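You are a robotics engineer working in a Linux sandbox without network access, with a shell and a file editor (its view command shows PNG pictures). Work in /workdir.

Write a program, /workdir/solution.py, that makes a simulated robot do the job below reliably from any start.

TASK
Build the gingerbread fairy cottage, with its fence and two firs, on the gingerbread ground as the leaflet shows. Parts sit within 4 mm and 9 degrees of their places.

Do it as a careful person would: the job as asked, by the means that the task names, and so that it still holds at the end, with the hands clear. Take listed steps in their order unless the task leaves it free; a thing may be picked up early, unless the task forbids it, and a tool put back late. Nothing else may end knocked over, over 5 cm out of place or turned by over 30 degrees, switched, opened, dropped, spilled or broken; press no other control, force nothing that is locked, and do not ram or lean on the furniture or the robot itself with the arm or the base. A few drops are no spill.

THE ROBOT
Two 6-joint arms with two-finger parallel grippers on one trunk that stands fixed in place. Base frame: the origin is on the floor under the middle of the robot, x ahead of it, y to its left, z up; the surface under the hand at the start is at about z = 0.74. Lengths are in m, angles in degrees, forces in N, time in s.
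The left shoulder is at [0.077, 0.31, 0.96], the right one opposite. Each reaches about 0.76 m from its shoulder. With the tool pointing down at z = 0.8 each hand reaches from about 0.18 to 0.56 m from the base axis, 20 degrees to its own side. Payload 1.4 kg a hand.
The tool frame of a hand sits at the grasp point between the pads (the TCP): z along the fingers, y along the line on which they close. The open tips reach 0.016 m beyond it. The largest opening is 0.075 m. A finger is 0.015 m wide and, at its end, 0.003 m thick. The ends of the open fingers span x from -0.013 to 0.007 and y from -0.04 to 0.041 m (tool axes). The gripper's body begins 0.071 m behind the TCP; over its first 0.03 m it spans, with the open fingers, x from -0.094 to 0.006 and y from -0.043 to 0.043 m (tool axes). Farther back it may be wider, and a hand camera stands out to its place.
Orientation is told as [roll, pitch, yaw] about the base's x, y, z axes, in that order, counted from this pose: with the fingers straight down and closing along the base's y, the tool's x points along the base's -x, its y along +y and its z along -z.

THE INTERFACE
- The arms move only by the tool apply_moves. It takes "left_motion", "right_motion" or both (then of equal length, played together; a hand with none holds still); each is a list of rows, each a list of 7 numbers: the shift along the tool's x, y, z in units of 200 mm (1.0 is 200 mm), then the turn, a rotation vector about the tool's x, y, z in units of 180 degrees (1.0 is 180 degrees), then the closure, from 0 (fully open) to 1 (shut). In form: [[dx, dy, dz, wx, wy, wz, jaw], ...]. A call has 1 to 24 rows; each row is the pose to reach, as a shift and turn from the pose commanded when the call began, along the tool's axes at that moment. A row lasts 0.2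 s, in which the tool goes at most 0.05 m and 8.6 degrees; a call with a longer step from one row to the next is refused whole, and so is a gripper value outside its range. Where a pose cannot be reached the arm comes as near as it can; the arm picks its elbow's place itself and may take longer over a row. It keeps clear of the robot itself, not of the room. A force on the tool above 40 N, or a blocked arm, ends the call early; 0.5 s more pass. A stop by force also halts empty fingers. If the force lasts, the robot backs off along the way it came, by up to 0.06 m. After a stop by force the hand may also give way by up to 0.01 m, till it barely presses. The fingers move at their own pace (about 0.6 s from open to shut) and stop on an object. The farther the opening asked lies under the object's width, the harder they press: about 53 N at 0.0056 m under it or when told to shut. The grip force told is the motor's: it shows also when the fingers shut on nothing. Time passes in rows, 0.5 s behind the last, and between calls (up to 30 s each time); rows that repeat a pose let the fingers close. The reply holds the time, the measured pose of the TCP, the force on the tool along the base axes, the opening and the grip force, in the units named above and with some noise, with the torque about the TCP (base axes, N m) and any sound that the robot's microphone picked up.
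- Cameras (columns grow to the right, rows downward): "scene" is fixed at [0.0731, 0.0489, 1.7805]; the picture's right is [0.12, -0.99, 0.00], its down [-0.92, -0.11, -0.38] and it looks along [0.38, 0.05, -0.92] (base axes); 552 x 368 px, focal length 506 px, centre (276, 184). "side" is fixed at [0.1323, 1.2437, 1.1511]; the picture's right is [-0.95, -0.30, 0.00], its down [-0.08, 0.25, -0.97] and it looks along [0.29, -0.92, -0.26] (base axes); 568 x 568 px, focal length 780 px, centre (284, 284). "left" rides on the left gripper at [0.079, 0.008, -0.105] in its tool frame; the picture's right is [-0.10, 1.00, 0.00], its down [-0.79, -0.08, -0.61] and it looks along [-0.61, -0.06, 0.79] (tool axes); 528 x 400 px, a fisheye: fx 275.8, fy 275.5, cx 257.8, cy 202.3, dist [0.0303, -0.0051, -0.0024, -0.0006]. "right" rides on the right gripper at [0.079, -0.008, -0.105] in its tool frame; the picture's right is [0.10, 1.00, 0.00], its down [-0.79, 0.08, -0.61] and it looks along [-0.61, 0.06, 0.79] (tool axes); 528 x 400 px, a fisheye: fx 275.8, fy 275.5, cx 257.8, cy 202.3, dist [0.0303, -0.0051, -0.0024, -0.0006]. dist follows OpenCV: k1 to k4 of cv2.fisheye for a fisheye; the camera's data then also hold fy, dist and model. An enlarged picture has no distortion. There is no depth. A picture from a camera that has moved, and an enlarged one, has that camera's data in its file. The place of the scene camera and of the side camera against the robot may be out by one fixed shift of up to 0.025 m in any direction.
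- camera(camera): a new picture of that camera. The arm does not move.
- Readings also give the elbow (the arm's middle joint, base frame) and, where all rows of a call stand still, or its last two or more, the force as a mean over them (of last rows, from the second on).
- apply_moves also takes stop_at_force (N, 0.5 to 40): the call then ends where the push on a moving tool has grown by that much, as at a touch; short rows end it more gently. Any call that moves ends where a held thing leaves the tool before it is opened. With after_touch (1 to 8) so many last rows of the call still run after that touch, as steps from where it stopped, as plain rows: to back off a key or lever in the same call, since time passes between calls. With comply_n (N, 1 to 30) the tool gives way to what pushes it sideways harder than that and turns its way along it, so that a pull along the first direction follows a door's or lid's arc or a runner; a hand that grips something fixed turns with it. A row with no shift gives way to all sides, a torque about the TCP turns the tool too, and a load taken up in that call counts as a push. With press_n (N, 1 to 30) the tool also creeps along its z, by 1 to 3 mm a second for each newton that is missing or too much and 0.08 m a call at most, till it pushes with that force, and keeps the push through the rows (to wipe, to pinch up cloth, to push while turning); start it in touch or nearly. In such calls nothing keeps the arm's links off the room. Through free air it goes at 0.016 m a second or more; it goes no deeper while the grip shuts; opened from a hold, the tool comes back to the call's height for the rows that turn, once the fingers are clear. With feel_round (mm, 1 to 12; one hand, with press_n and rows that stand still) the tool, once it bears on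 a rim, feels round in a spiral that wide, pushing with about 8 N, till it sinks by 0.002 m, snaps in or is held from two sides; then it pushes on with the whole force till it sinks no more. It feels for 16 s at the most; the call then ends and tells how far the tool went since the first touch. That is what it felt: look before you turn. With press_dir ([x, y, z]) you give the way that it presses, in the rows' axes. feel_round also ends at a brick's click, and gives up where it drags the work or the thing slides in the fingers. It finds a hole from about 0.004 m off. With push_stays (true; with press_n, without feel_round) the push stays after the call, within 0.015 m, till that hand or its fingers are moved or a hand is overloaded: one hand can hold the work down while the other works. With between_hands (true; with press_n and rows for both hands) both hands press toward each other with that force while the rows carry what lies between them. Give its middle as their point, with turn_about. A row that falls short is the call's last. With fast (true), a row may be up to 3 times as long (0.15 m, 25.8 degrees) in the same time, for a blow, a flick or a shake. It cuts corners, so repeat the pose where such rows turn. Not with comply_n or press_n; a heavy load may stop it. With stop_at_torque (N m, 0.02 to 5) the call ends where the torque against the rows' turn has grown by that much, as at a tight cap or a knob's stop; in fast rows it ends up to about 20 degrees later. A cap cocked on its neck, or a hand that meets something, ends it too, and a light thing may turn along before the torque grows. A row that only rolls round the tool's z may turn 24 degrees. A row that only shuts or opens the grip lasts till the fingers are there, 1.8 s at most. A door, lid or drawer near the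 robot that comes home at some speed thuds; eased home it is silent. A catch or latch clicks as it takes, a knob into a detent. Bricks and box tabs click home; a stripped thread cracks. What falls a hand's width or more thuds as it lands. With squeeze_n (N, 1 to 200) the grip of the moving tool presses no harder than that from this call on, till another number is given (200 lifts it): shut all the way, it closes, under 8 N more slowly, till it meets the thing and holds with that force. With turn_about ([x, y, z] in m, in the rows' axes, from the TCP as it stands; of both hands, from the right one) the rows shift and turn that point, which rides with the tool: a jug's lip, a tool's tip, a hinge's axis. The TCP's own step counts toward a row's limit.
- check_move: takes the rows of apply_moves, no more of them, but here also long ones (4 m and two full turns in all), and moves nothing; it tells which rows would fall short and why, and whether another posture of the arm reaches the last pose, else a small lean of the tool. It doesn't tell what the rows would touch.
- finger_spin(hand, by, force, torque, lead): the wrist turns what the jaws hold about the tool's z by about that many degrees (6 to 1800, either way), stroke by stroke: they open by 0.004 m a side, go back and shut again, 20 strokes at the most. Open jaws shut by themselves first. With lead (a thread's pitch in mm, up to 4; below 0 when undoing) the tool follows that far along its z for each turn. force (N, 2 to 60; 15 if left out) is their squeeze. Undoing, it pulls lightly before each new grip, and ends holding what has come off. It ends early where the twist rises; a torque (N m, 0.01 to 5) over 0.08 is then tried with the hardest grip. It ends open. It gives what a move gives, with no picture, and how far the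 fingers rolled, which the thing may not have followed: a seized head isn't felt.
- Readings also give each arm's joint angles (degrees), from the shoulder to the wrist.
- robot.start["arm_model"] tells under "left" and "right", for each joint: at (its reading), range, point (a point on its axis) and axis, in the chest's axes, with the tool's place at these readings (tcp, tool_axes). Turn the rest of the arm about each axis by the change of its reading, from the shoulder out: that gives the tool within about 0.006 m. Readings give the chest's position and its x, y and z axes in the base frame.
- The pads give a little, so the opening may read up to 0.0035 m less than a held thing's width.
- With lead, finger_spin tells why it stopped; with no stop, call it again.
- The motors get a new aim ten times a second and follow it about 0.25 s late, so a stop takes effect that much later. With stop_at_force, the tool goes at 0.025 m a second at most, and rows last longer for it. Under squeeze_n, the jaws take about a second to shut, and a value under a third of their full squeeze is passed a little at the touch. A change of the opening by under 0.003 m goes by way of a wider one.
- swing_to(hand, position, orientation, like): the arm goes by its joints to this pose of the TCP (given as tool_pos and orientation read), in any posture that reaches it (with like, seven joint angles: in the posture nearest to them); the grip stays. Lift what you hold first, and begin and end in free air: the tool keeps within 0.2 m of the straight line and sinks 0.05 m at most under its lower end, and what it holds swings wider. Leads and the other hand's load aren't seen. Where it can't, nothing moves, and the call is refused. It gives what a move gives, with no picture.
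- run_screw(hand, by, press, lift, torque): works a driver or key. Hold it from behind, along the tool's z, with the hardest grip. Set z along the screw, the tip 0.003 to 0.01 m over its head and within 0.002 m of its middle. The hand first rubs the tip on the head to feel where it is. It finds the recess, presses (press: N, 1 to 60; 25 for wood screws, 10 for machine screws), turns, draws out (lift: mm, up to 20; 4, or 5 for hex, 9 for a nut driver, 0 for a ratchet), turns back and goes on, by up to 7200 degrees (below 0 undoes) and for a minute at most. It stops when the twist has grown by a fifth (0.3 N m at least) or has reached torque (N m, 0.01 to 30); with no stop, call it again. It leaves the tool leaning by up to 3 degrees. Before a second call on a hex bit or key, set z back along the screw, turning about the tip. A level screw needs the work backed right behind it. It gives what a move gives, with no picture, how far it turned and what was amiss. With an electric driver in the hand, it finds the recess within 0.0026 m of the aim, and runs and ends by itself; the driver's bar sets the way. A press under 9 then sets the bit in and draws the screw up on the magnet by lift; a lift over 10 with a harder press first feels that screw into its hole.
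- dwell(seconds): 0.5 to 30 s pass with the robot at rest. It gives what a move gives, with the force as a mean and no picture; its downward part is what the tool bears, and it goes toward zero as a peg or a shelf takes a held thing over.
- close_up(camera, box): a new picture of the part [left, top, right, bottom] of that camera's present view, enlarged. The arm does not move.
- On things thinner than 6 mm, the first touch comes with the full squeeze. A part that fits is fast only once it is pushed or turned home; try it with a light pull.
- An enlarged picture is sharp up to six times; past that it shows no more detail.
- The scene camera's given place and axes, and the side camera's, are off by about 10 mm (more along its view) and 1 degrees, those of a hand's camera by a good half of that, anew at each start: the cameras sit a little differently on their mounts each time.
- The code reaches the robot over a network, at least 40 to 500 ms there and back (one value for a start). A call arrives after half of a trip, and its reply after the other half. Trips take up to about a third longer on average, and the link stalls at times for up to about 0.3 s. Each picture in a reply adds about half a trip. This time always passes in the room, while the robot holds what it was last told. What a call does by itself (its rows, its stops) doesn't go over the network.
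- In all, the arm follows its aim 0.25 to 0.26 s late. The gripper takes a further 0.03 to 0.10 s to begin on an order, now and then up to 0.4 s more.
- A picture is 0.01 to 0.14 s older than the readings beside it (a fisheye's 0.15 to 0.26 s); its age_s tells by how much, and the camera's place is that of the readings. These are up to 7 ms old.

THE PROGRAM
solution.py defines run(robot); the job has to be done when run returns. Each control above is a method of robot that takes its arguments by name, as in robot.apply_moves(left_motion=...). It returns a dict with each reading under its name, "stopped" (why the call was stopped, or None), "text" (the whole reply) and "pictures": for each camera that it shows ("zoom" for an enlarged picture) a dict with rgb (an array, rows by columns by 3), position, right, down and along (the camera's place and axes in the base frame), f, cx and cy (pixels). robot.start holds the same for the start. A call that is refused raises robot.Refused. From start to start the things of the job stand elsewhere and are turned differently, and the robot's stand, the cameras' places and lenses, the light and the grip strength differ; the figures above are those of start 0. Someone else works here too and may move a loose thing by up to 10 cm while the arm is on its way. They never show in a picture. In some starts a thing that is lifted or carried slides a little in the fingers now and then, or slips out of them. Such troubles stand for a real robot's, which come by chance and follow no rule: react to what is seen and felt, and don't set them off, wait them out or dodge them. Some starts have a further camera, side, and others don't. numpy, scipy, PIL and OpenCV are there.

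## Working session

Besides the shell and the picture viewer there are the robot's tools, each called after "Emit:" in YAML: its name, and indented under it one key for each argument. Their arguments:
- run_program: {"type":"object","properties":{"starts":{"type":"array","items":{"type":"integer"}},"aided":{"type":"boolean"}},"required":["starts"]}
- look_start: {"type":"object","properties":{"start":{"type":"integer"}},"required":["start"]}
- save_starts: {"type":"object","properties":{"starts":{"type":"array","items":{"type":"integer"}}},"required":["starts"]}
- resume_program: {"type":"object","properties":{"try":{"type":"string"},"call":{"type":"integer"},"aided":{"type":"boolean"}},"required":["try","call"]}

Start 0 reads:
t: 0.0
left_tool_pos: [0.2694, 0.4539, 0.959]
left_orientation: [0.7, 0.1, 0.1]
left_contact_force: [0.0, 0.2, 0.0]
left_moment: [0.03, 0.0, -0.03]
left_width: 0.0749
left_finger_force: 0.0
left_joint angles: [-31.0, 5.2, 0.0, 103.9, 70.6, 90.7, -30.8]
left_elbow: [0.098, 0.3219, 1.2241]
right_tool_pos: [0.2536, -0.4742, 0.9603]
right_orientation: [-0.3, 0.5, 0.1]
right_contact_force: [0.5, -0.3, 0.7]
right_moment: [0.02, 0.01, -0.02]
right_width: 0.0751
right_finger_force: 0.0
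right_joint angles: [-35.9, 5.2, 0.0, 103.7, 71.2, 90.5, -36.0]
right_elbow: [0.0931, -0.3255, 1.2242]
chest position: [0.0002, -0.0001, 0.96]
chest axes: [[1.0, -0.0004, 0.0], [0.0004, 1.0, 0.0], [0.0, 0.0, 1.0]]
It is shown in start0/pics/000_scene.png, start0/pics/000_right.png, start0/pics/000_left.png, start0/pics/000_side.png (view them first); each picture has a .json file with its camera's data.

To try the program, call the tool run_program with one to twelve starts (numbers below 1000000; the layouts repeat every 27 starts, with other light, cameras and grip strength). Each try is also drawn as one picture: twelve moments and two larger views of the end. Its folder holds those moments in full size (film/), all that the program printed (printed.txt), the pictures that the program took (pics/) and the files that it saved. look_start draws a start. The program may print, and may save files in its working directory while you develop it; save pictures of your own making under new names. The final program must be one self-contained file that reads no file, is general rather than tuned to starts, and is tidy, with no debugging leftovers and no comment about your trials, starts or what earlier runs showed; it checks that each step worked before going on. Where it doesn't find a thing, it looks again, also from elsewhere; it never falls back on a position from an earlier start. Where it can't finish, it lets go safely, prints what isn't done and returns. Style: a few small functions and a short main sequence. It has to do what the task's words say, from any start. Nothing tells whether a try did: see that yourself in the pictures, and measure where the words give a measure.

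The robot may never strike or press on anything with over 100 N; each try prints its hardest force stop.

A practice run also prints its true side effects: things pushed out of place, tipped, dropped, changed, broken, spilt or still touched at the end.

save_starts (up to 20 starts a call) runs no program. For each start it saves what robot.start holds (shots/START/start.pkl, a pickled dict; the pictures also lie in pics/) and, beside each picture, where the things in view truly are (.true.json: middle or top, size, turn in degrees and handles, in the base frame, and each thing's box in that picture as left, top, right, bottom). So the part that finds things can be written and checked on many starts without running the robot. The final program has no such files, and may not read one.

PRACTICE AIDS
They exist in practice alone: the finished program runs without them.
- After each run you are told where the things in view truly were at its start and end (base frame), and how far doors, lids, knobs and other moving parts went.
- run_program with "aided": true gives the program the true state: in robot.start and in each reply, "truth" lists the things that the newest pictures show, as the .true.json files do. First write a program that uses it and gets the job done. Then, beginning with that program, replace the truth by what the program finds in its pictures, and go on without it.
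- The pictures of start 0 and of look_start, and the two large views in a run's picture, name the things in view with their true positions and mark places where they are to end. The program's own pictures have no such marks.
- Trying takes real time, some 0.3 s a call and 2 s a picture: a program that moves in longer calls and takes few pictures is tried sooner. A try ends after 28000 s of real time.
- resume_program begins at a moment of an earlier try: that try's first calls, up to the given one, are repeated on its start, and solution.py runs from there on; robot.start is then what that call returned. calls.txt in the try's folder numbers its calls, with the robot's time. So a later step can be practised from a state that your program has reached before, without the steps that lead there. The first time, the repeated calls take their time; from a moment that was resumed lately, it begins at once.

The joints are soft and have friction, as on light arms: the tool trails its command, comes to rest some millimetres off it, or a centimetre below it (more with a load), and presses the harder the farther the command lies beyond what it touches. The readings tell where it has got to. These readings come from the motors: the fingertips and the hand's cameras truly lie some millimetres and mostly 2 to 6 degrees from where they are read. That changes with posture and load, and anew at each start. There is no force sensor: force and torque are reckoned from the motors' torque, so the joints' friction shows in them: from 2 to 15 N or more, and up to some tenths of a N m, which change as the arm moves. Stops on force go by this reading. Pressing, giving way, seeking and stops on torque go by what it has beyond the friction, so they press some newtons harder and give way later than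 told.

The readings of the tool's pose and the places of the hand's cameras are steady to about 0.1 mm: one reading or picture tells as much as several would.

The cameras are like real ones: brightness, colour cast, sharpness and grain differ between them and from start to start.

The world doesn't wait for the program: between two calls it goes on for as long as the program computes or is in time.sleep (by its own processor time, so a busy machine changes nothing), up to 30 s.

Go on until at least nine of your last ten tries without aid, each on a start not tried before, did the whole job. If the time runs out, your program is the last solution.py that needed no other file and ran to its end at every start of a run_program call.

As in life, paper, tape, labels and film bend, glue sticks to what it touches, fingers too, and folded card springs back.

```bash
cd /workdir; ls -laR . | head -50; nproc; free -g; python3 -c "import cv2, numpy, scipy; print(cv2.__version__, numpy.__version__, scipy.__version__)"; python3 --version; pip list 2>/dev/null
```

```text
.:
total 16
drwxr-xr-x  4 agent agent 4096 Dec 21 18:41 .
drwxr-xr-x 22 root  root  4096 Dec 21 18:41 ..
drwxr-xr-x  2 agent agent 4096 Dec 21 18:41 pics
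drwxr-xr-x  3 agent agent 4096 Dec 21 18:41 start0

./pics:
total 8
drwxr-xr-x 2 agent agent 4096 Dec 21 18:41 .
drwxr-xr-x 4 agent agent 4096 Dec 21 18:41 ..

./start0:
total 12
drwxr-xr-x 3 agent agent 4096 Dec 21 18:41 .
drwxr-xr-x 4 agent agent 4096 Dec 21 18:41 ..
drwxr-xr-x 2 agent agent 4096 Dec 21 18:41 pics

./start0/pics:
total 1372
drwxr-xr-x 2 agent agent   4096 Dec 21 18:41 .
drwxr-xr-x 3 agent agent   4096 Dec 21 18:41 ..
-rw-r--r-- 1 agent agent    275 Jan  1  1970 000_left.json
-rw-r--r-- 1 agent agent 293289 Jan  1  1970 000_left.png
-rw-r--r-- 1 agent agent    277 Jan  1  1970 000_right.json
-rw-r--r-- 1 agent agent 287588 Jan  1  1970 000_right.png
-rw-r--r-- 1 agent agent    198 Jan  1  1970 000_scene.json
-rw-r--r-- 1 agent agent 310690 Jan  1  1970 000_scene.png
-rw-r--r-- 1 agent agent    198 Jan  1  1970 000_side.json
-rw-r--r-- 1 agent agent 481561 Jan  1  1970 000_side.png
2
               total        used        free      shared  buff/cache   available
Mem:               3           0           3           0           0           3
Swap:              0           0           0
4.12.0 2.3.5 1.16.1
Python 3.13.15
```

View /workdir/start0/pics/000_scene.png

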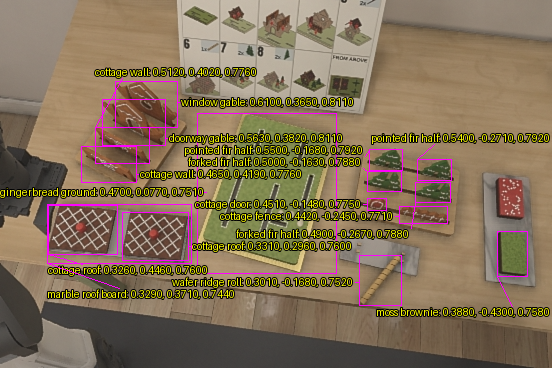

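View /workdir/start0/pics/000_right.png

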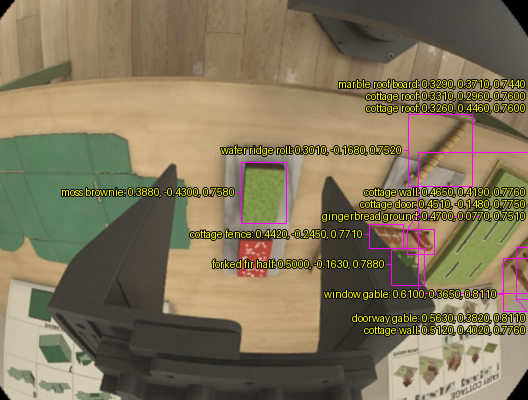

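View /workdir/start0/pics/000_left.png

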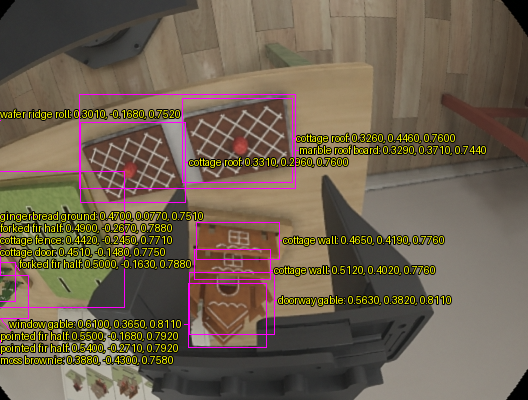

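View /workdir/start0/pics/000_side.png

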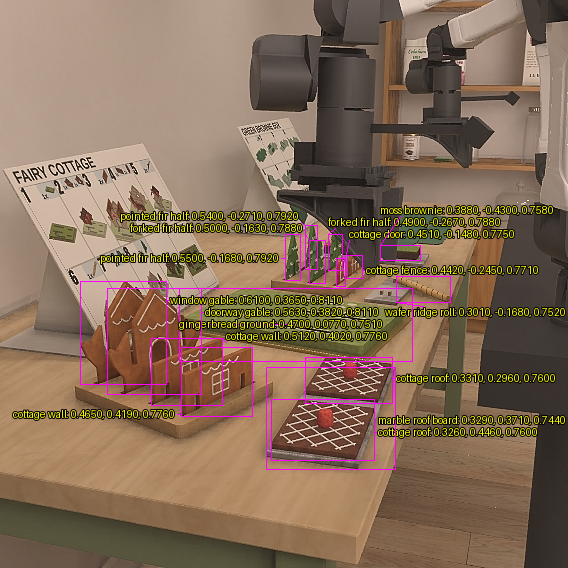

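Emit:
save_starts:
  starts: [0,1,2,3,4,5,6,7,8,9,10,11,12,13]

```text
shots/0: start.pkl, pics/000_scene.true.json, pics/000_right.true.json, pics/000_left.true.json, pics/000_side.true.json
shots/1: start.pkl, pics/000_scene.true.json, pics/000_right.true.json, pics/000_left.true.json, pics/000_side.true.json
shots/2: start.pkl, pics/000_scene.true.json, pics/000_right.true.json, pics/000_left.true.json, pics/000_side.true.json
shots/3: start.pkl, pics/000_scene.true.json, pics/000_right.true.json, pics/000_left.true.json, pics/000_side.true.json
shots/4: start.pkl, pics/000_scene.true.json, pics/000_right.true.json, pics/000_left.true.json, pics/000_side.true.json
shots/5: start.pkl, pics/000_scene.true.json, pics/000_right.true.json, pics/000_left.true.json, pics/000_side.true.json
shots/6: start.pkl, pics/000_scene.true.json, pics/000_right.true.json, pics/000_left.true.json, pics/000_side.true.json
shots/7: start.pkl, pics/000_scene.true.json, pics/000_right.true.json, pics/000_left.true.json, pics/000_side.true.json
shots/8: start.pkl, pics/000_scene.true.json, pics/000_right.true.json, pics/000_left.true.json, pics/000_side.true.json
shots/9: start.pkl, pics/000_scene.true.json, pics/000_right.true.json, pics/000_left.true.json, pics/000_side.true.json
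shots/10: start.pkl, pics/000_scene.true.json, pics/000_right.true.json, pics/000_left.true.json, pics/000_side.true.json
shots/11: start.pkl, pics/000_scene.true.json, pics/000_right.true.json, pics/000_left.true.json, pics/000_side.true.json
shots/12: start.pkl, pics/000_scene.true.json, pics/000_right.true.json, pics/000_left.true.json, pics/000_side.true.json
shots/13: start.pkl, pics/000_scene.true.json, pics/000_right.true.json, pics/000_left.true.json, pics/000_side.true.json
```

```bash
cd /workdir; cat start0/pics/*.json; cat > solution.py <<'E'
import numpy as np
from PIL import Image
def run(robot):
    print({k:(v if k!='pictures' else list(v)) for k,v in robot.start.items()})
    print([a for a in dir(robot) if not a.startswith('__')])
    for i,box in enumerate([[170,0,390,120],[175,0,280,70],[275,0,380,70],[175,40,280,110],[275,45,380,115],[195,105,345,280],[70,70,200,200],[350,130,470,250]]):
        r=robot.close_up(camera='scene',box=box)
        print(r['text'], r['pictures']['zoom']['rgb'].shape)
    for box in [[0,130,230,340],[0,140,120,260],[90,150,210,270],[40,220,160,340],[60,270,280,440],[260,210,380,300]]:
        r=robot.close_up(camera='side',box=box)
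        print(r['text'])
E
```

```text
{"position": [0.1903, 0.4602, 1.0639], "right": [0.0946, 0.9955, 0.0114], "down": [0.7879, -0.082, 0.6104], "along": [0.6086, -0.0488, -0.792], "f": 275.8, "cx": 257.8, "cy": 202.3, "fy": 275.5, "dist": [0.0303, -0.0051, -0.0024, -0.0006], "model": "fisheye", "age_s": 0.183}{"position": [0.1753, -0.4814, 1.0654], "right": [-0.0994, 0.995, -0.0056], "down": [0.7914, 0.0824, 0.6058], "along": [0.6033, 0.0558, -0.7956], "f": 275.8, "cx": 257.8, "cy": 202.3, "fy": 275.5, "dist": [0.0303, -0.0051, -0.0024, -0.0006], "model": "fisheye", "age_s": 0.195}{"position": [0.0731, 0.0489, 1.7805], "right": [0.1223, -0.9925, 0.0], "down": [-0.9179, -0.1131, -0.3803], "along": [0.3774, 0.0465, -0.9249], "f": 505.5, "cx": 276.0, "cy": 184.0, "age_s": 0.094}{"position": [0.1323, 1.2437, 1.1511], "right": [-0.955, -0.2967, 0.0], "down": [-0.0775, 0.2493, -0.9653], "along": [0.2864, -0.9218, -0.2611], "f": 780.3, "cx": 284.0, "cy": 284.0, "age_s": 0.056}
```

Emit:
run_program:
  starts: [0]
  aided: true

```text
start 0: the program ran to its end; ended at 9 s after 14 calls; force stops 0; side effects: none; picture: runs/002_start0/film.png
truly, at the start (base frame, m): gingerbread ground middle [0.47, 0.077, 0.751], turned -9.0 degrees; doorway gable middle [0.563, 0.382, 0.811], turned -111.0 degrees; window gable middle [0.61, 0.365, 0.811], turned -111.0 degrees; cottage door middle [0.451, -0.148, 0.775], turned -95.0 degrees; cottage fence middle [0.442, -0.245, 0.771], turned -95.0 degrees; cottage wall middle [0.465, 0.419, 0.776], turned -111.0 degrees; forked fir half middle [0.5, -0.163, 0.788], turned -95.0 degrees; pointed fir half middle [0.55, -0.168, 0.792], turned -95.0 degrees; cottage wall middle [0.512, 0.402, 0.776],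 turned -111.0 degrees; forked fir half middle [0.49, -0.267, 0.788], turned -95.0 degrees; pointed fir half middle [0.54, -0.271, 0.792], turned -95.0 degrees; cottage roof middle [0.326, 0.446, 0.76], turned 2.0 degrees; cottage roof middle [0.331, 0.296, 0.76], turned 2.0 degrees; wafer ridge roll middle [0.301, -0.168, 0.752], turned 88.0 degrees; marble roof board middle [0.329, 0.371, 0.744], turned -88.0 degrees; moss brownie middle [0.388, -0.43, 0.758], turned -90.0 degrees
truly, at the end (base frame, m): gingerbread ground middle [0.47, 0.077, 0.751], turned -9.0 degrees; doorway gable middle [0.563, 0.382, 0.811], turned -111.0 degrees; window gable middle [0.61, 0.365, 0.811], turned -111.0 degrees; cottage door middle [0.451, -0.148, 0.775], turned -95.0 degrees; cottage fence middle [0.442, -0.245, 0.771], turned -95.0 degrees; cottage wall middle [0.465, 0.419, 0.776], turned -111.0 degrees; forked fir half middle [0.5, -0.163, 0.788], turned -95.0 degrees; pointed fir half middle [0.55, -0.168, 0.792], turned -95.0 degrees; cottage wall middle [0.512, 0.402, 0.776], turned -111.0 degrees; forked fir half middle [0.49, -0.267, 0.788], turned -95.0 degrees; pointed fir half middle [0.54, -0.271, 0.792], turned -95.0 degrees; cottage roof middle [0.326, 0.446, 0.76], turned 2.0 degrees; cottage roof middle [0.331, 0.296, 0.76], turned 2.0 degrees; wafer ridge roll middle [0.301, -0.168, 0.752], turned 88.0 degrees; marble roof board middle [0.329, 0.371, 0.744], turned -88.0 degrees; moss brownie middle [0.388, -0.43, 0.758], turned -90.0 degrees
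w': -88.0, 'tilt': 0, 'foot_top_z': [0.74, 0.748]}, {'name': 'moss brownie', 'centre': [0.388, -0.43, 0.758], 'size': [0.05, 0.085, 0.02], 'yaw': -90.0, 'tilt': 0, 'foot_top_z': [0.748, 0.768]}], 'pictures': ['scene', 'right', 'left', 'side'], 'arm_model': {'left': {'at': [-30.99, 5.24, 0.0, 103.94, 70.56, 90.65, -30.85], 'range': [[-148.0, 173.0], [-88.0, 118.0], [0.0, 0.0], [2.0, 175.0], [-88.0, 88.0], [2.0, 178.0], [-118.0, 118.0]], 'point': [[0.06, 0.3, -0.0409], [0.0772, 0.3103, 0.0], [0.0772, 0.3103, 0.0], [0.0978, 0.3227, 0.2629], [0.3131, 0.452, 0.2391], [0.3472, 0.4725, 0.1653], [0.3133, 0.4526, 0.1298]], 'axis': [[0.0, 0.0, -1.0], [-0.5149, 0.8573, 0.0], [0.0, 0.0, 0.0], [-0.5149, 0.8573, 0.0], [-0.5149, 0.8573, 0.0], [0.8573, 0.5148, 0.0047], [0.0018, -0.0121, 0.9999]], 'slides': [False, False, False, False, False, False, False], 'tcp': [0.2691, 0.4541, -0.0011], 'tool_axes': [[-1.0, -0.0025, 0.0018], [-0.0025, 0.9999, 0.0122], [-0.0018, 0.0121, -0.9999]]}, 'right': {'at': [-35.88, 5.22, 0.0, 103.72, 71.24, 90.55, -35.98], 'range': [[-148.0, 173.0], [-88.0, 118.0], [0.0, 0.0], [2.0, 175.0], [-88.0, 88.0], [2.0, 178.0], [-118.0, 118.0]], 'point': [[0.06, -0.3, -0.0409], [0.0762, -0.3117, 0.0], [0.0762, -0.3117, 0.0], [0.0957, -0.3258, 0.2629], [0.2992, -0.473, 0.2401], [0.331, -0.4961, 0.166], [0.2987, -0.4731, 0.1308]], 'axis': [[0.0, 0.0, 1.0], [0.5861, 0.8102, 0.0], [0.0, 0.0, 0.0], [0.5861, 0.8102, 0.0], [0.5861, 0.8102, 0.0], [-0.8102, 0.5861, 0.0031], [-0.0081, -0.0059, -1.0]], 'slides': [False, False, False, False, False, False, False], 'tcp': [0.2537, -0.474, 0.0002], 'tool_axes': [[-1.0, -0.0017, 0.0082], [-0.0017, 1.0, -0.0059], [-0.0081, -0.0059, -1.0]]}}}
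['Refused', '_answer', '_n', 'start']
2.51 times; it has an f, cx and cy of its own (368, 552, 3)
5.26 times; it has an f, cx and cy of its own (368, 552, 3)
5.26 times; it has an f, cx and cy of its own (368, 552, 3)
5.26 times; it has an f, cx and cy of its own (368, 552, 3)
5.26 times; it has an f, cx and cy of its own (368, 552, 3)
2.10 times; it has an f, cx and cy of its own (368, 552, 3)
2.83 times; it has an f, cx and cy of its own (368, 552, 3)
3.07 times; it has an f, cx and cy of its own (368, 552, 3)
2.47 times; it has an f, cx and cy of its own
4.73 times; it has an f, cx and cy of its own
4.73 times; it has an f, cx and cy of its own
4.73 times; it has an f, cx and cy of its own
2.58 times; it has an f, cx and cy of its own
4.73 times; it has an f, cx and cy of its own
```

```bash
cd /workdir; ls -R runs; cat runs/002_start0/printed.txt | head -c 9000; echo; cat shots/0/pics/000_scene.true.json
```

```text
runs:
002_start0

runs/002_start0:
calls.txt
film
film.png
pics
printed.txt
solution.py

runs/002_start0/film:
00_0s.png
01_0s.png
02_0s.png
03_6s.png
04_6s.png
05_6s.png
06_6s.png
07_6s.png
08_6s.png
09_9s.png
10_9s.png
11_9s.png

runs/002_start0/pics:
000_left.json
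000_left.png
000_right.json
000_right.png
000_scene.json
000_scene.png
000_side.json
000_side.png
001_zoom.json
001_zoom.png
002_zoom.json
002_zoom.png
003_zoom.json
003_zoom.png
004_zoom.json
004_zoom.png
005_zoom.json
005_zoom.png
006_zoom.json
006_zoom.png
007_zoom.json
007_zoom.png
008_zoom.json
008_zoom.png
009_zoom.json
009_zoom.png
011_zoom.json
011_zoom.png
012_zoom.json
012_zoom.png
013_zoom.json
013_zoom.png
014_zoom.json
014_zoom.png
015_zoom.json
015_zoom.png
{'stopped': None, 'text': 't: 0.0\nleft_tool_pos: [0.2694, 0.4539, 0.959]\nleft_orientation: [0.7, 0.1, 0.1]\nleft_contact_force: [0.0, 0.2, 0.0]\nleft_moment: [0.03, 0.0, -0.03]\nleft_width: 0.0749\nleft_finger_force: 0.0\nleft_joint angles: [-31.0, 5.2, 0.0, 103.9, 70.6, 90.7, -30.8]\nleft_elbow: [0.098, 0.3219, 1.2241]\nright_tool_pos: [0.2536, -0.4742, 0.9603]\nright_orientation: [-0.3, 0.5, 0.1]\nright_contact_force: [0.5, -0.3, 0.7]\nright_moment: [0.02, 0.01, -0.02]\nright_width: 0.0751\nright_finger_force: 0.0\nright_joint angles: [-35.9, 5.2, 0.0, 103.7, 71.2, 90.5, -36.0]\nright_elbow: [0.0931, -0.3255, 1.2242]\nchest position: [0.0002, -0.0001, 0.96]\nchest axes: [[1.0, -0.0004, 0.0], [0.0004, 1.0, 0.0], [0.0, 0.0, 1.0]]', 't': 0.0, 'left_tool_pos': [0.2694, 0.4539, 0.959], 'left_orientation': [0.7, 0.1, 0.1], 'left_contact_force': [0.0, 0.2, 0.0], 'left_moment': [0.03, 0.0, -0.03], 'left_width': 0.0749, 'left_finger_force': 0.0, 'left_joint angles': [-31.0, 5.2, 0.0, 103.9, 70.6, 90.7, -30.8], 'left_elbow': [0.098, 0.3219, 1.2241], 'right_tool_pos': [0.2536, -0.4742, 0.9603], 'right_orientation': [-0.3, 0.5, 0.1], 'right_contact_force': [0.5, -0.3, 0.7], 'right_moment': [0.02, 0.01, -0.02], 'right_width': 0.0751, 'right_finger_force': 0.0, 'right_joint angles': [-35.9, 5.2, 0.0, 103.7, 71.2,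 90.5, -36.0], 'right_elbow': [0.0931, -0.3255, 1.2242], 'chest position': [0.0002, -0.0001, 0.96], 'chest axes': [[1.0, -0.0004, 0.0], [0.0004, 1.0, 0.0], [0.0, 0.0, 1.0]], 'truth': [{'name': 'gingerbread ground', 'centre': [0.47, 0.077, 0.751], 'size': [0.32, 0.22, 0.022], 'yaw': -9.0, 'tilt': 0, 'foot_top_z': [0.74, 0.762]}, {'name': 'doorway gable', 'centre': [0.563, 0.382, 0.811], 'size': [0.156, 0.007, 0.13], 'yaw': -111.0, 'tilt': 4, 'foot_top_z': [0.746, 0.876]}, {'name': 'window gable', 'centre': [0.61, 0.365, 0.811], 'size': [0.156, 0.007, 0.13], 'yaw': -111.0, 'tilt': 4, 'foot_top_z': [0.746, 0.876]}, {'name': 'cottage door', 'centre': [0.451, -0.148, 0.775], 'size': [0.03, 0.007, 0.058], 'yaw': -95.0, 'tilt': 0, 'foot_top_z': [0.746, 0.804]}, {'name': 'cottage fence', 'centre': [0.442, -0.245, 0.771], 'size': [0.09, 0.007, 0.05], 'yaw': -95.0, 'tilt': 0, 'foot_top_z': [0.746, 0.796]}, {'name': 'cottage wall', 'centre': [0.465, 0.419, 0.776], 'size': [0.116, 0.007, 0.06], 'yaw': -111.0, 'tilt': 0, 'foot_top_z': [0.746, 0.806]}, {'name': 'forked fir half', 'centre': [0.5, -0.163, 0.788], 'size': [0.072, 0.007, 0.084], 'yaw': -95.0, 'tilt': 0, 'foot_top_z': [0.746, 0.83]}, {'name': 'pointed fir half', 'centre': [0.55, -0.168, 0.792], 'size': [0.072, 0.007, 0.092], 'yaw': -95.0, 'tilt': 0, 'foot_top_z': [0.746, 0.838]}, {'name': 'cottage wall', 'centre': [0.512, 0.402, 0.776], 'size': [0.116, 0.007, 0.06], 'yaw': -111.0, 'tilt': 0, 'foot_top_z': [0.746, 0.806]}, {'name': 'forked fir half', 'centre': [0.49, -0.267, 0.788], 'size': [0.072, 0.007, 0.084], 'yaw': -95.0, 'tilt': 0, 'foot_top_z': [0.746, 0.83]}, {'name': 'pointed fir half', 'centre': [0.54, -0.271, 0.792], 'size': [0.072, 0.007, 0.092], 'yaw': -95.0, 'tilt': 0, 'foot_top_z': [0.746, 0.838]}, {'name': 'cottage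 roof', 'centre': [0.326, 0.446, 0.76], 'size': [0.092, 0.12, 0.025], 'yaw': 2.0, 'tilt': 0, 'foot_top_z': [0.748, 0.773]}, {'name': 'cottage roof', 'centre': [0.331, 0.296, 0.76], 'size': [0.092, 0.12, 0.025], 'yaw': 2.0, 'tilt': 0, 'foot_top_z': [0.748, 0.773]}, {'name': 'wafer ridge roll', 'centre': [0.301, -0.168, 0.752], 'size': [0.013, 0.12, 0.013], 'yaw': 88.0, 'tilt': 98, 'foot_top_z': [0.739, 0.765]}, {'name': 'marble roof board', 'centre': [0.329, 0.371, 0.744], 'size': [0.28, 0.1, 0.008], 'yaw': -88.0, 'tilt': 0, 'foot_top_z': [0.74, 0.748]}, {'name': 'moss brownie', 'centre': [0.388, -0.43, 0.758], 'size': [0.05, 0.085, 0.02], 'yaw': -90.0, 'tilt': 0, 'foot_top_z': [0.748, 0.768]}], 'pictures': ['scene', 'right', 'left', 'side'], 'arm_model': {'left': {'at': [-30.99, 5.24, 0.0, 103.94, 70.56, 90.65, -30.85], 'range': [[-148.0, 173.0], [-88.0, 118.0], [0.0, 0.0], [2.0, 175.0], [-88.0, 88.0], [2.0, 178.0], [-118.0, 118.0]], 'point': [[0.06, 0.3, -0.0409], [0.0772, 0.3103, 0.0], [0.0772, 0.3103, 0.0], [0.0978, 0.3227, 0.2629], [0.3131, 0.452, 0.2391], [0.3472, 0.4725, 0.1653], [0.3133, 0.4526, 0.1298]], 'axis': [[0.0, 0.0, -1.0], [-0.5149, 0.8573, 0.0], [0.0, 0.0, 0.0], [-0.5149, 0.8573, 0.0], [-0.5149, 0.8573, 0.0], [0.8573, 0.5148, 0.0047], [0.0018, -0.0121, 0.9999]], 'slides': [False, False, False, False, False, False, False], 'tcp': [0.2691, 0.4541, -0.0011], 'tool_axes': [[-1.0, -0.0025, 0.0018], [-0.0025, 0.9999, 0.0122], [-0.0018, 0.0121, -0.9999]]}, 'right': {'at': [-35.88, 5.22, 0.0, 103.72, 71.24, 90.55, -35.98], 'range': [[-148.0, 173.0], [-88.0, 118.0], [0.0, 0.0], [2.0, 175.0], [-88.0, 88.0], [2.0, 178.0], [-118.0, 118.0]], 'point': [[0.06, -0.3, -0.0409], [0.0762, -0.3117, 0.0], [0.0762, -0.3117, 0.0], [0.0957, -0.3258, 0.2629], [0.2992, -0.473, 0.2401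], [0.331, -0.4961, 0.166], [0.2987, -0.4731, 0.1308]], 'axis': [[0.0, 0.0, 1.0], [0.5861, 0.8102, 0.0], [0.0, 0.0, 0.0], [0.5861, 0.8102, 0.0], [0.5861, 0.8102, 0.0], [-0.8102, 0.5861, 0.0031], [-0.0081, -0.0059, -1.0]], 'slides': [False, False, False, False, False, False, False], 'tcp': [0.2537, -0.474, 0.0002], 'tool_axes': [[-1.0, -0.0017, 0.0082], [-0.0017, 1.0, -0.0059], [-0.0081, -0.0059, -1.0]]}}}
['Refused', '_answer', '_n', 'start']
2.51 times; it has an f, cx and cy of its own (368, 552, 3)
5.26 times; it has an f, cx and cy of its own (368, 552, 3)
5.26 times; it has an f, cx and cy of its own (368, 552, 3)
5.26 times; it has an f, cx and cy of its own (368, 552, 3)
5.26 times; it has an f, cx and cy of its own (368, 552, 3)
2.10 times; it has an f, cx and cy of its own (368, 552, 3)
2.83 times; it has an f, cx and cy of its own (368, 552, 3)
3.07 times; it has an f, cx and cy of its own (368, 552, 3)
2.47 times; it has an f, cx and cy of its own
4.73 times; it has an f, cx and cy of its own
4.73 times; it has an f, cx and cy of its own
4.73 times; it has an f, cx and cy of its own
2.58 times; it has an f, cx and cy of its own
4.73 times; it has an f, cx and cy of its own

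{"time_s": 0.0, "things": [{"name": "gingerbread ground", "centre": [0.47, 0.077, 0.751], "size": [0.32, 0.22, 0.022], "yaw": -9.0, "tilt": 0, "foot_top_z": [0.74, 0.762], "box": [197, 113, 336, 273]}, {"name": "doorway gable", "centre": [0.563, 0.382, 0.811], "size": [0.156, 0.007, 0.13], "yaw": -111.0, "tilt": 4, "foot_top_z": [0.746, 0.876], "box": [102, 99, 165, 145]}, {"name": "window gable", "centre": [0.61, 0.365, 0.811], "size": [0.156, 0.007, 0.13], "yaw": -111.0, "tilt": 4, "foot_top_z": [0.746, 0.876], "box": [115, 81, 177, 127]}, {"name": "cottage door", "centre": [0.451, -0.148, 0.775], "size": [0.03, 0.007, 0.058], "yaw": -95.0, "tilt": 0, "foot_top_z": [0.746, 0.804], "box": [367, 198, 386, 210]}, {"name": "cottage fence", "centre": [0.442, -0.245, 0.771], "size": [0.09, 0.007, 0.05], "yaw": -95.0, "tilt": 0, "foot_top_z": [0.746, 0.796], "box": [399, 206, 447, 223]}, {"name": "cottage wall", "centre": [0.465, 0.419, 0.776], "size": [0.116, 0.007, 0.06], "yaw": -111.0, "tilt": 0, "foot_top_z": [0.746, 0.806], "box": [81, 146, 136, 182]}, {"name": "forked fir half", "centre": [0.5, -0.163, 0.788], "size": [0.072, 0.007, 0.084], "yaw": -95.0, "tilt": 0, "foot_top_z": [0.746, 0.83], "box": [367, 171, 401, 191]}, {"name": "pointed fir half", "centre": [0.55, -0.168, 0.792], "size": [0.072, 0.007, 0.092], "yaw": -95.0, "tilt": 0, "foot_top_z": [0.746, 0.838], "box": [369, 149, 402, 170]}, {"name": "cottage wall", "centre": [0.512, 0.402, 0.776], "size": [0.116, 0.007, 0.06], "yaw": -111.0, "tilt": 0, "foot_top_z": [0.746, 0.806], "box": [95, 127, 149, 163]}, {"name": "forked fir half", "centre": [0.49, -0.267, 0.788], "size": [0.072, 0.007, 0.084], "yaw": -95.0, "tilt": 0, "foot_top_z": [0.746, 0.83], "box": [415, 182, 450, 202]}, {"name": "pointed fir half", "centre":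 [0.54, -0.271, 0.792], "size": [0.072, 0.007, 0.092], "yaw": -95.0, "tilt": 0, "foot_top_z": [0.746, 0.838], "box": [417, 159, 451, 180]}, {"name": "cottage roof", "centre": [0.326, 0.446, 0.76], "size": [0.092, 0.12, 0.025], "yaw": 2.0, "tilt": 0, "foot_top_z": [0.748, 0.773], "box": [48, 205, 117, 254]}, {"name": "cottage roof", "centre": [0.331, 0.296, 0.76], "size": [0.092, 0.12, 0.025], "yaw": 2.0, "tilt": 0, "foot_top_z": [0.748, 0.773], "box": [122, 212, 188, 260]}, {"name": "wafer ridge roll", "centre": [0.301, -0.168, 0.752], "size": [0.013, 0.12, 0.013], "yaw": 88.0, "tilt": 98, "foot_top_z": [0.739, 0.765], "box": [359, 255, 401, 305]}, {"name": "marble roof board", "centre": [0.329, 0.371, 0.744], "size": [0.28, 0.1, 0.008], "yaw": -88.0, "tilt": 0, "foot_top_z": [0.74, 0.748], "box": [47, 204, 191, 263]}, {"name": "moss brownie", "centre": [0.388, -0.43, 0.758], "size": [0.05, 0.085, 0.02], "yaw": -90.0, "tilt": 0, "foot_top_z": [0.748, 0.768], "box": [497, 231, 527, 276]}]}
```

View /workdir/runs/002_start0/pics/001_zoom.png

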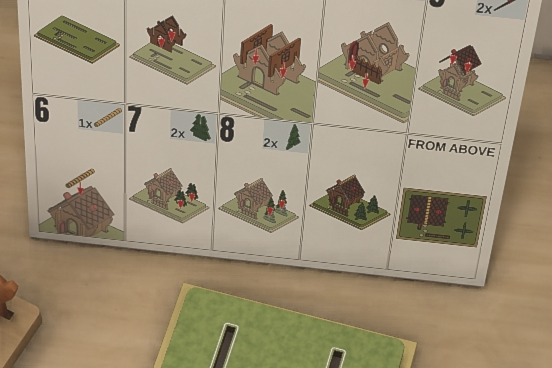

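View /workdir/runs/002_start0/film.png

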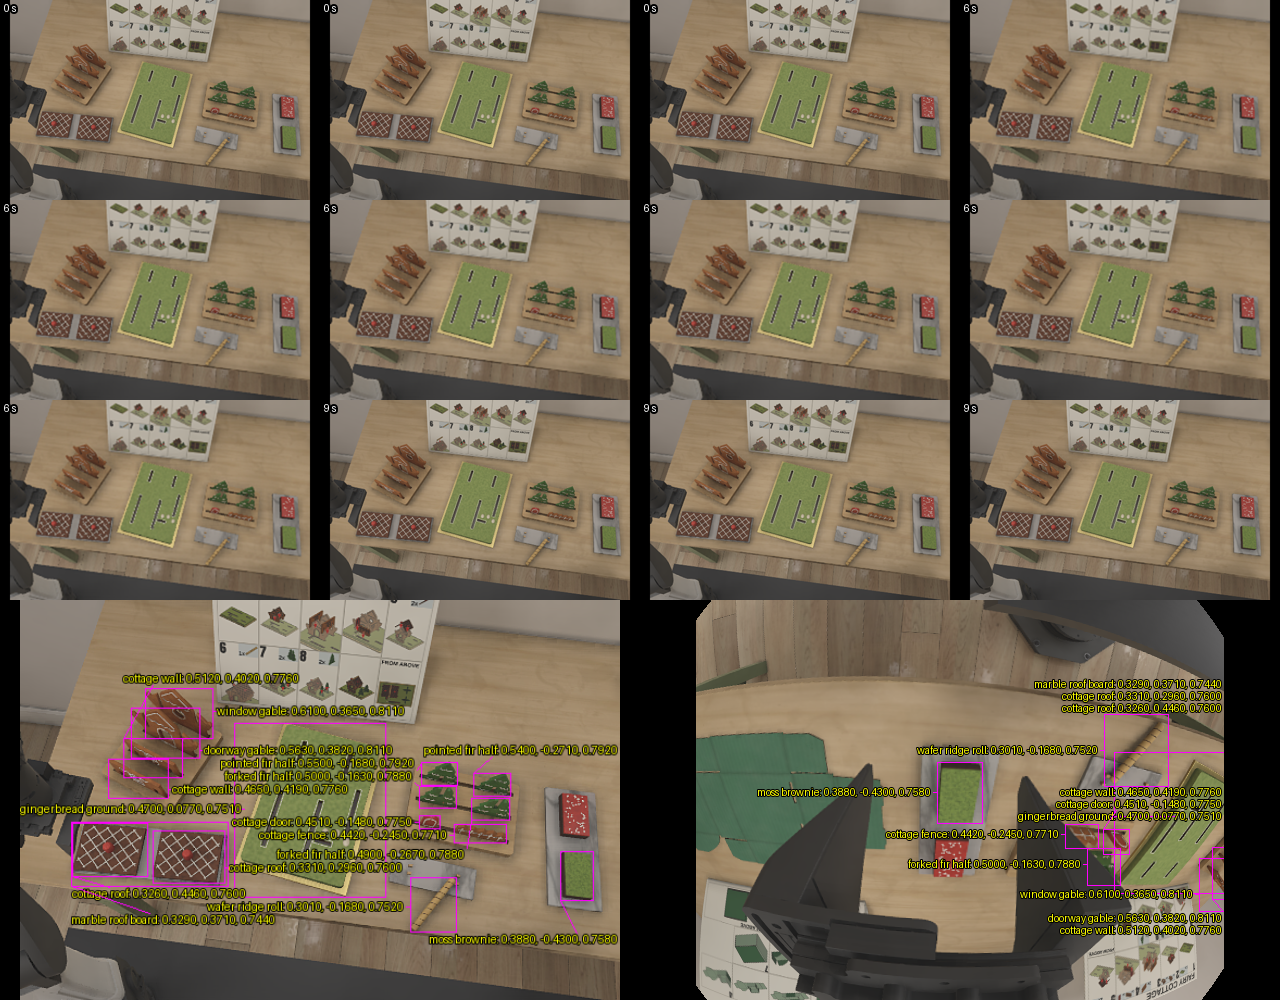

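```bash
cd /workdir; mkdir -p v; cat > mont.py <<'E'
import sys
from PIL import Image
def mont(files,out,cols=2,scale=1):
    ims=[Image.open(f).convert('RGB') for f in files]
    ims=[i.resize((int(i.width*scale),int(i.height*scale)),Image.LANCZOS) for i in ims]
    w=max(i.width for i in ims);h=max(i.height for i in ims)
    rows=(len(ims)+cols-1)//cols
    M=Image.new('RGB',(w*cols,h*rows))
    for k,i in enumerate(ims): M.paste(i,((k%cols)*w,(k//cols)*h))
    M.save(out)
if __name__=='__main__':
    mont(sys.argv[4:],sys.argv[1],int(sys.argv[2]),float(sys.argv[3]))
E
P=runs/002_start0/pics; python3 mont.py v/a.png 2 1.4 $P/002_zoom.png $P/003_zoom.png $P/004_zoom.png $P/005_zoom.png;  python3 mont.py v/b.png 2 1.4 $P/006_zoom.png $P/007_zoom.png $P/008_zoom.png; python3 mont.py v/c.png 3 1 $P/009_zoom.png $P/01[1-5]_zoom.png
```

```text
(no output)
```

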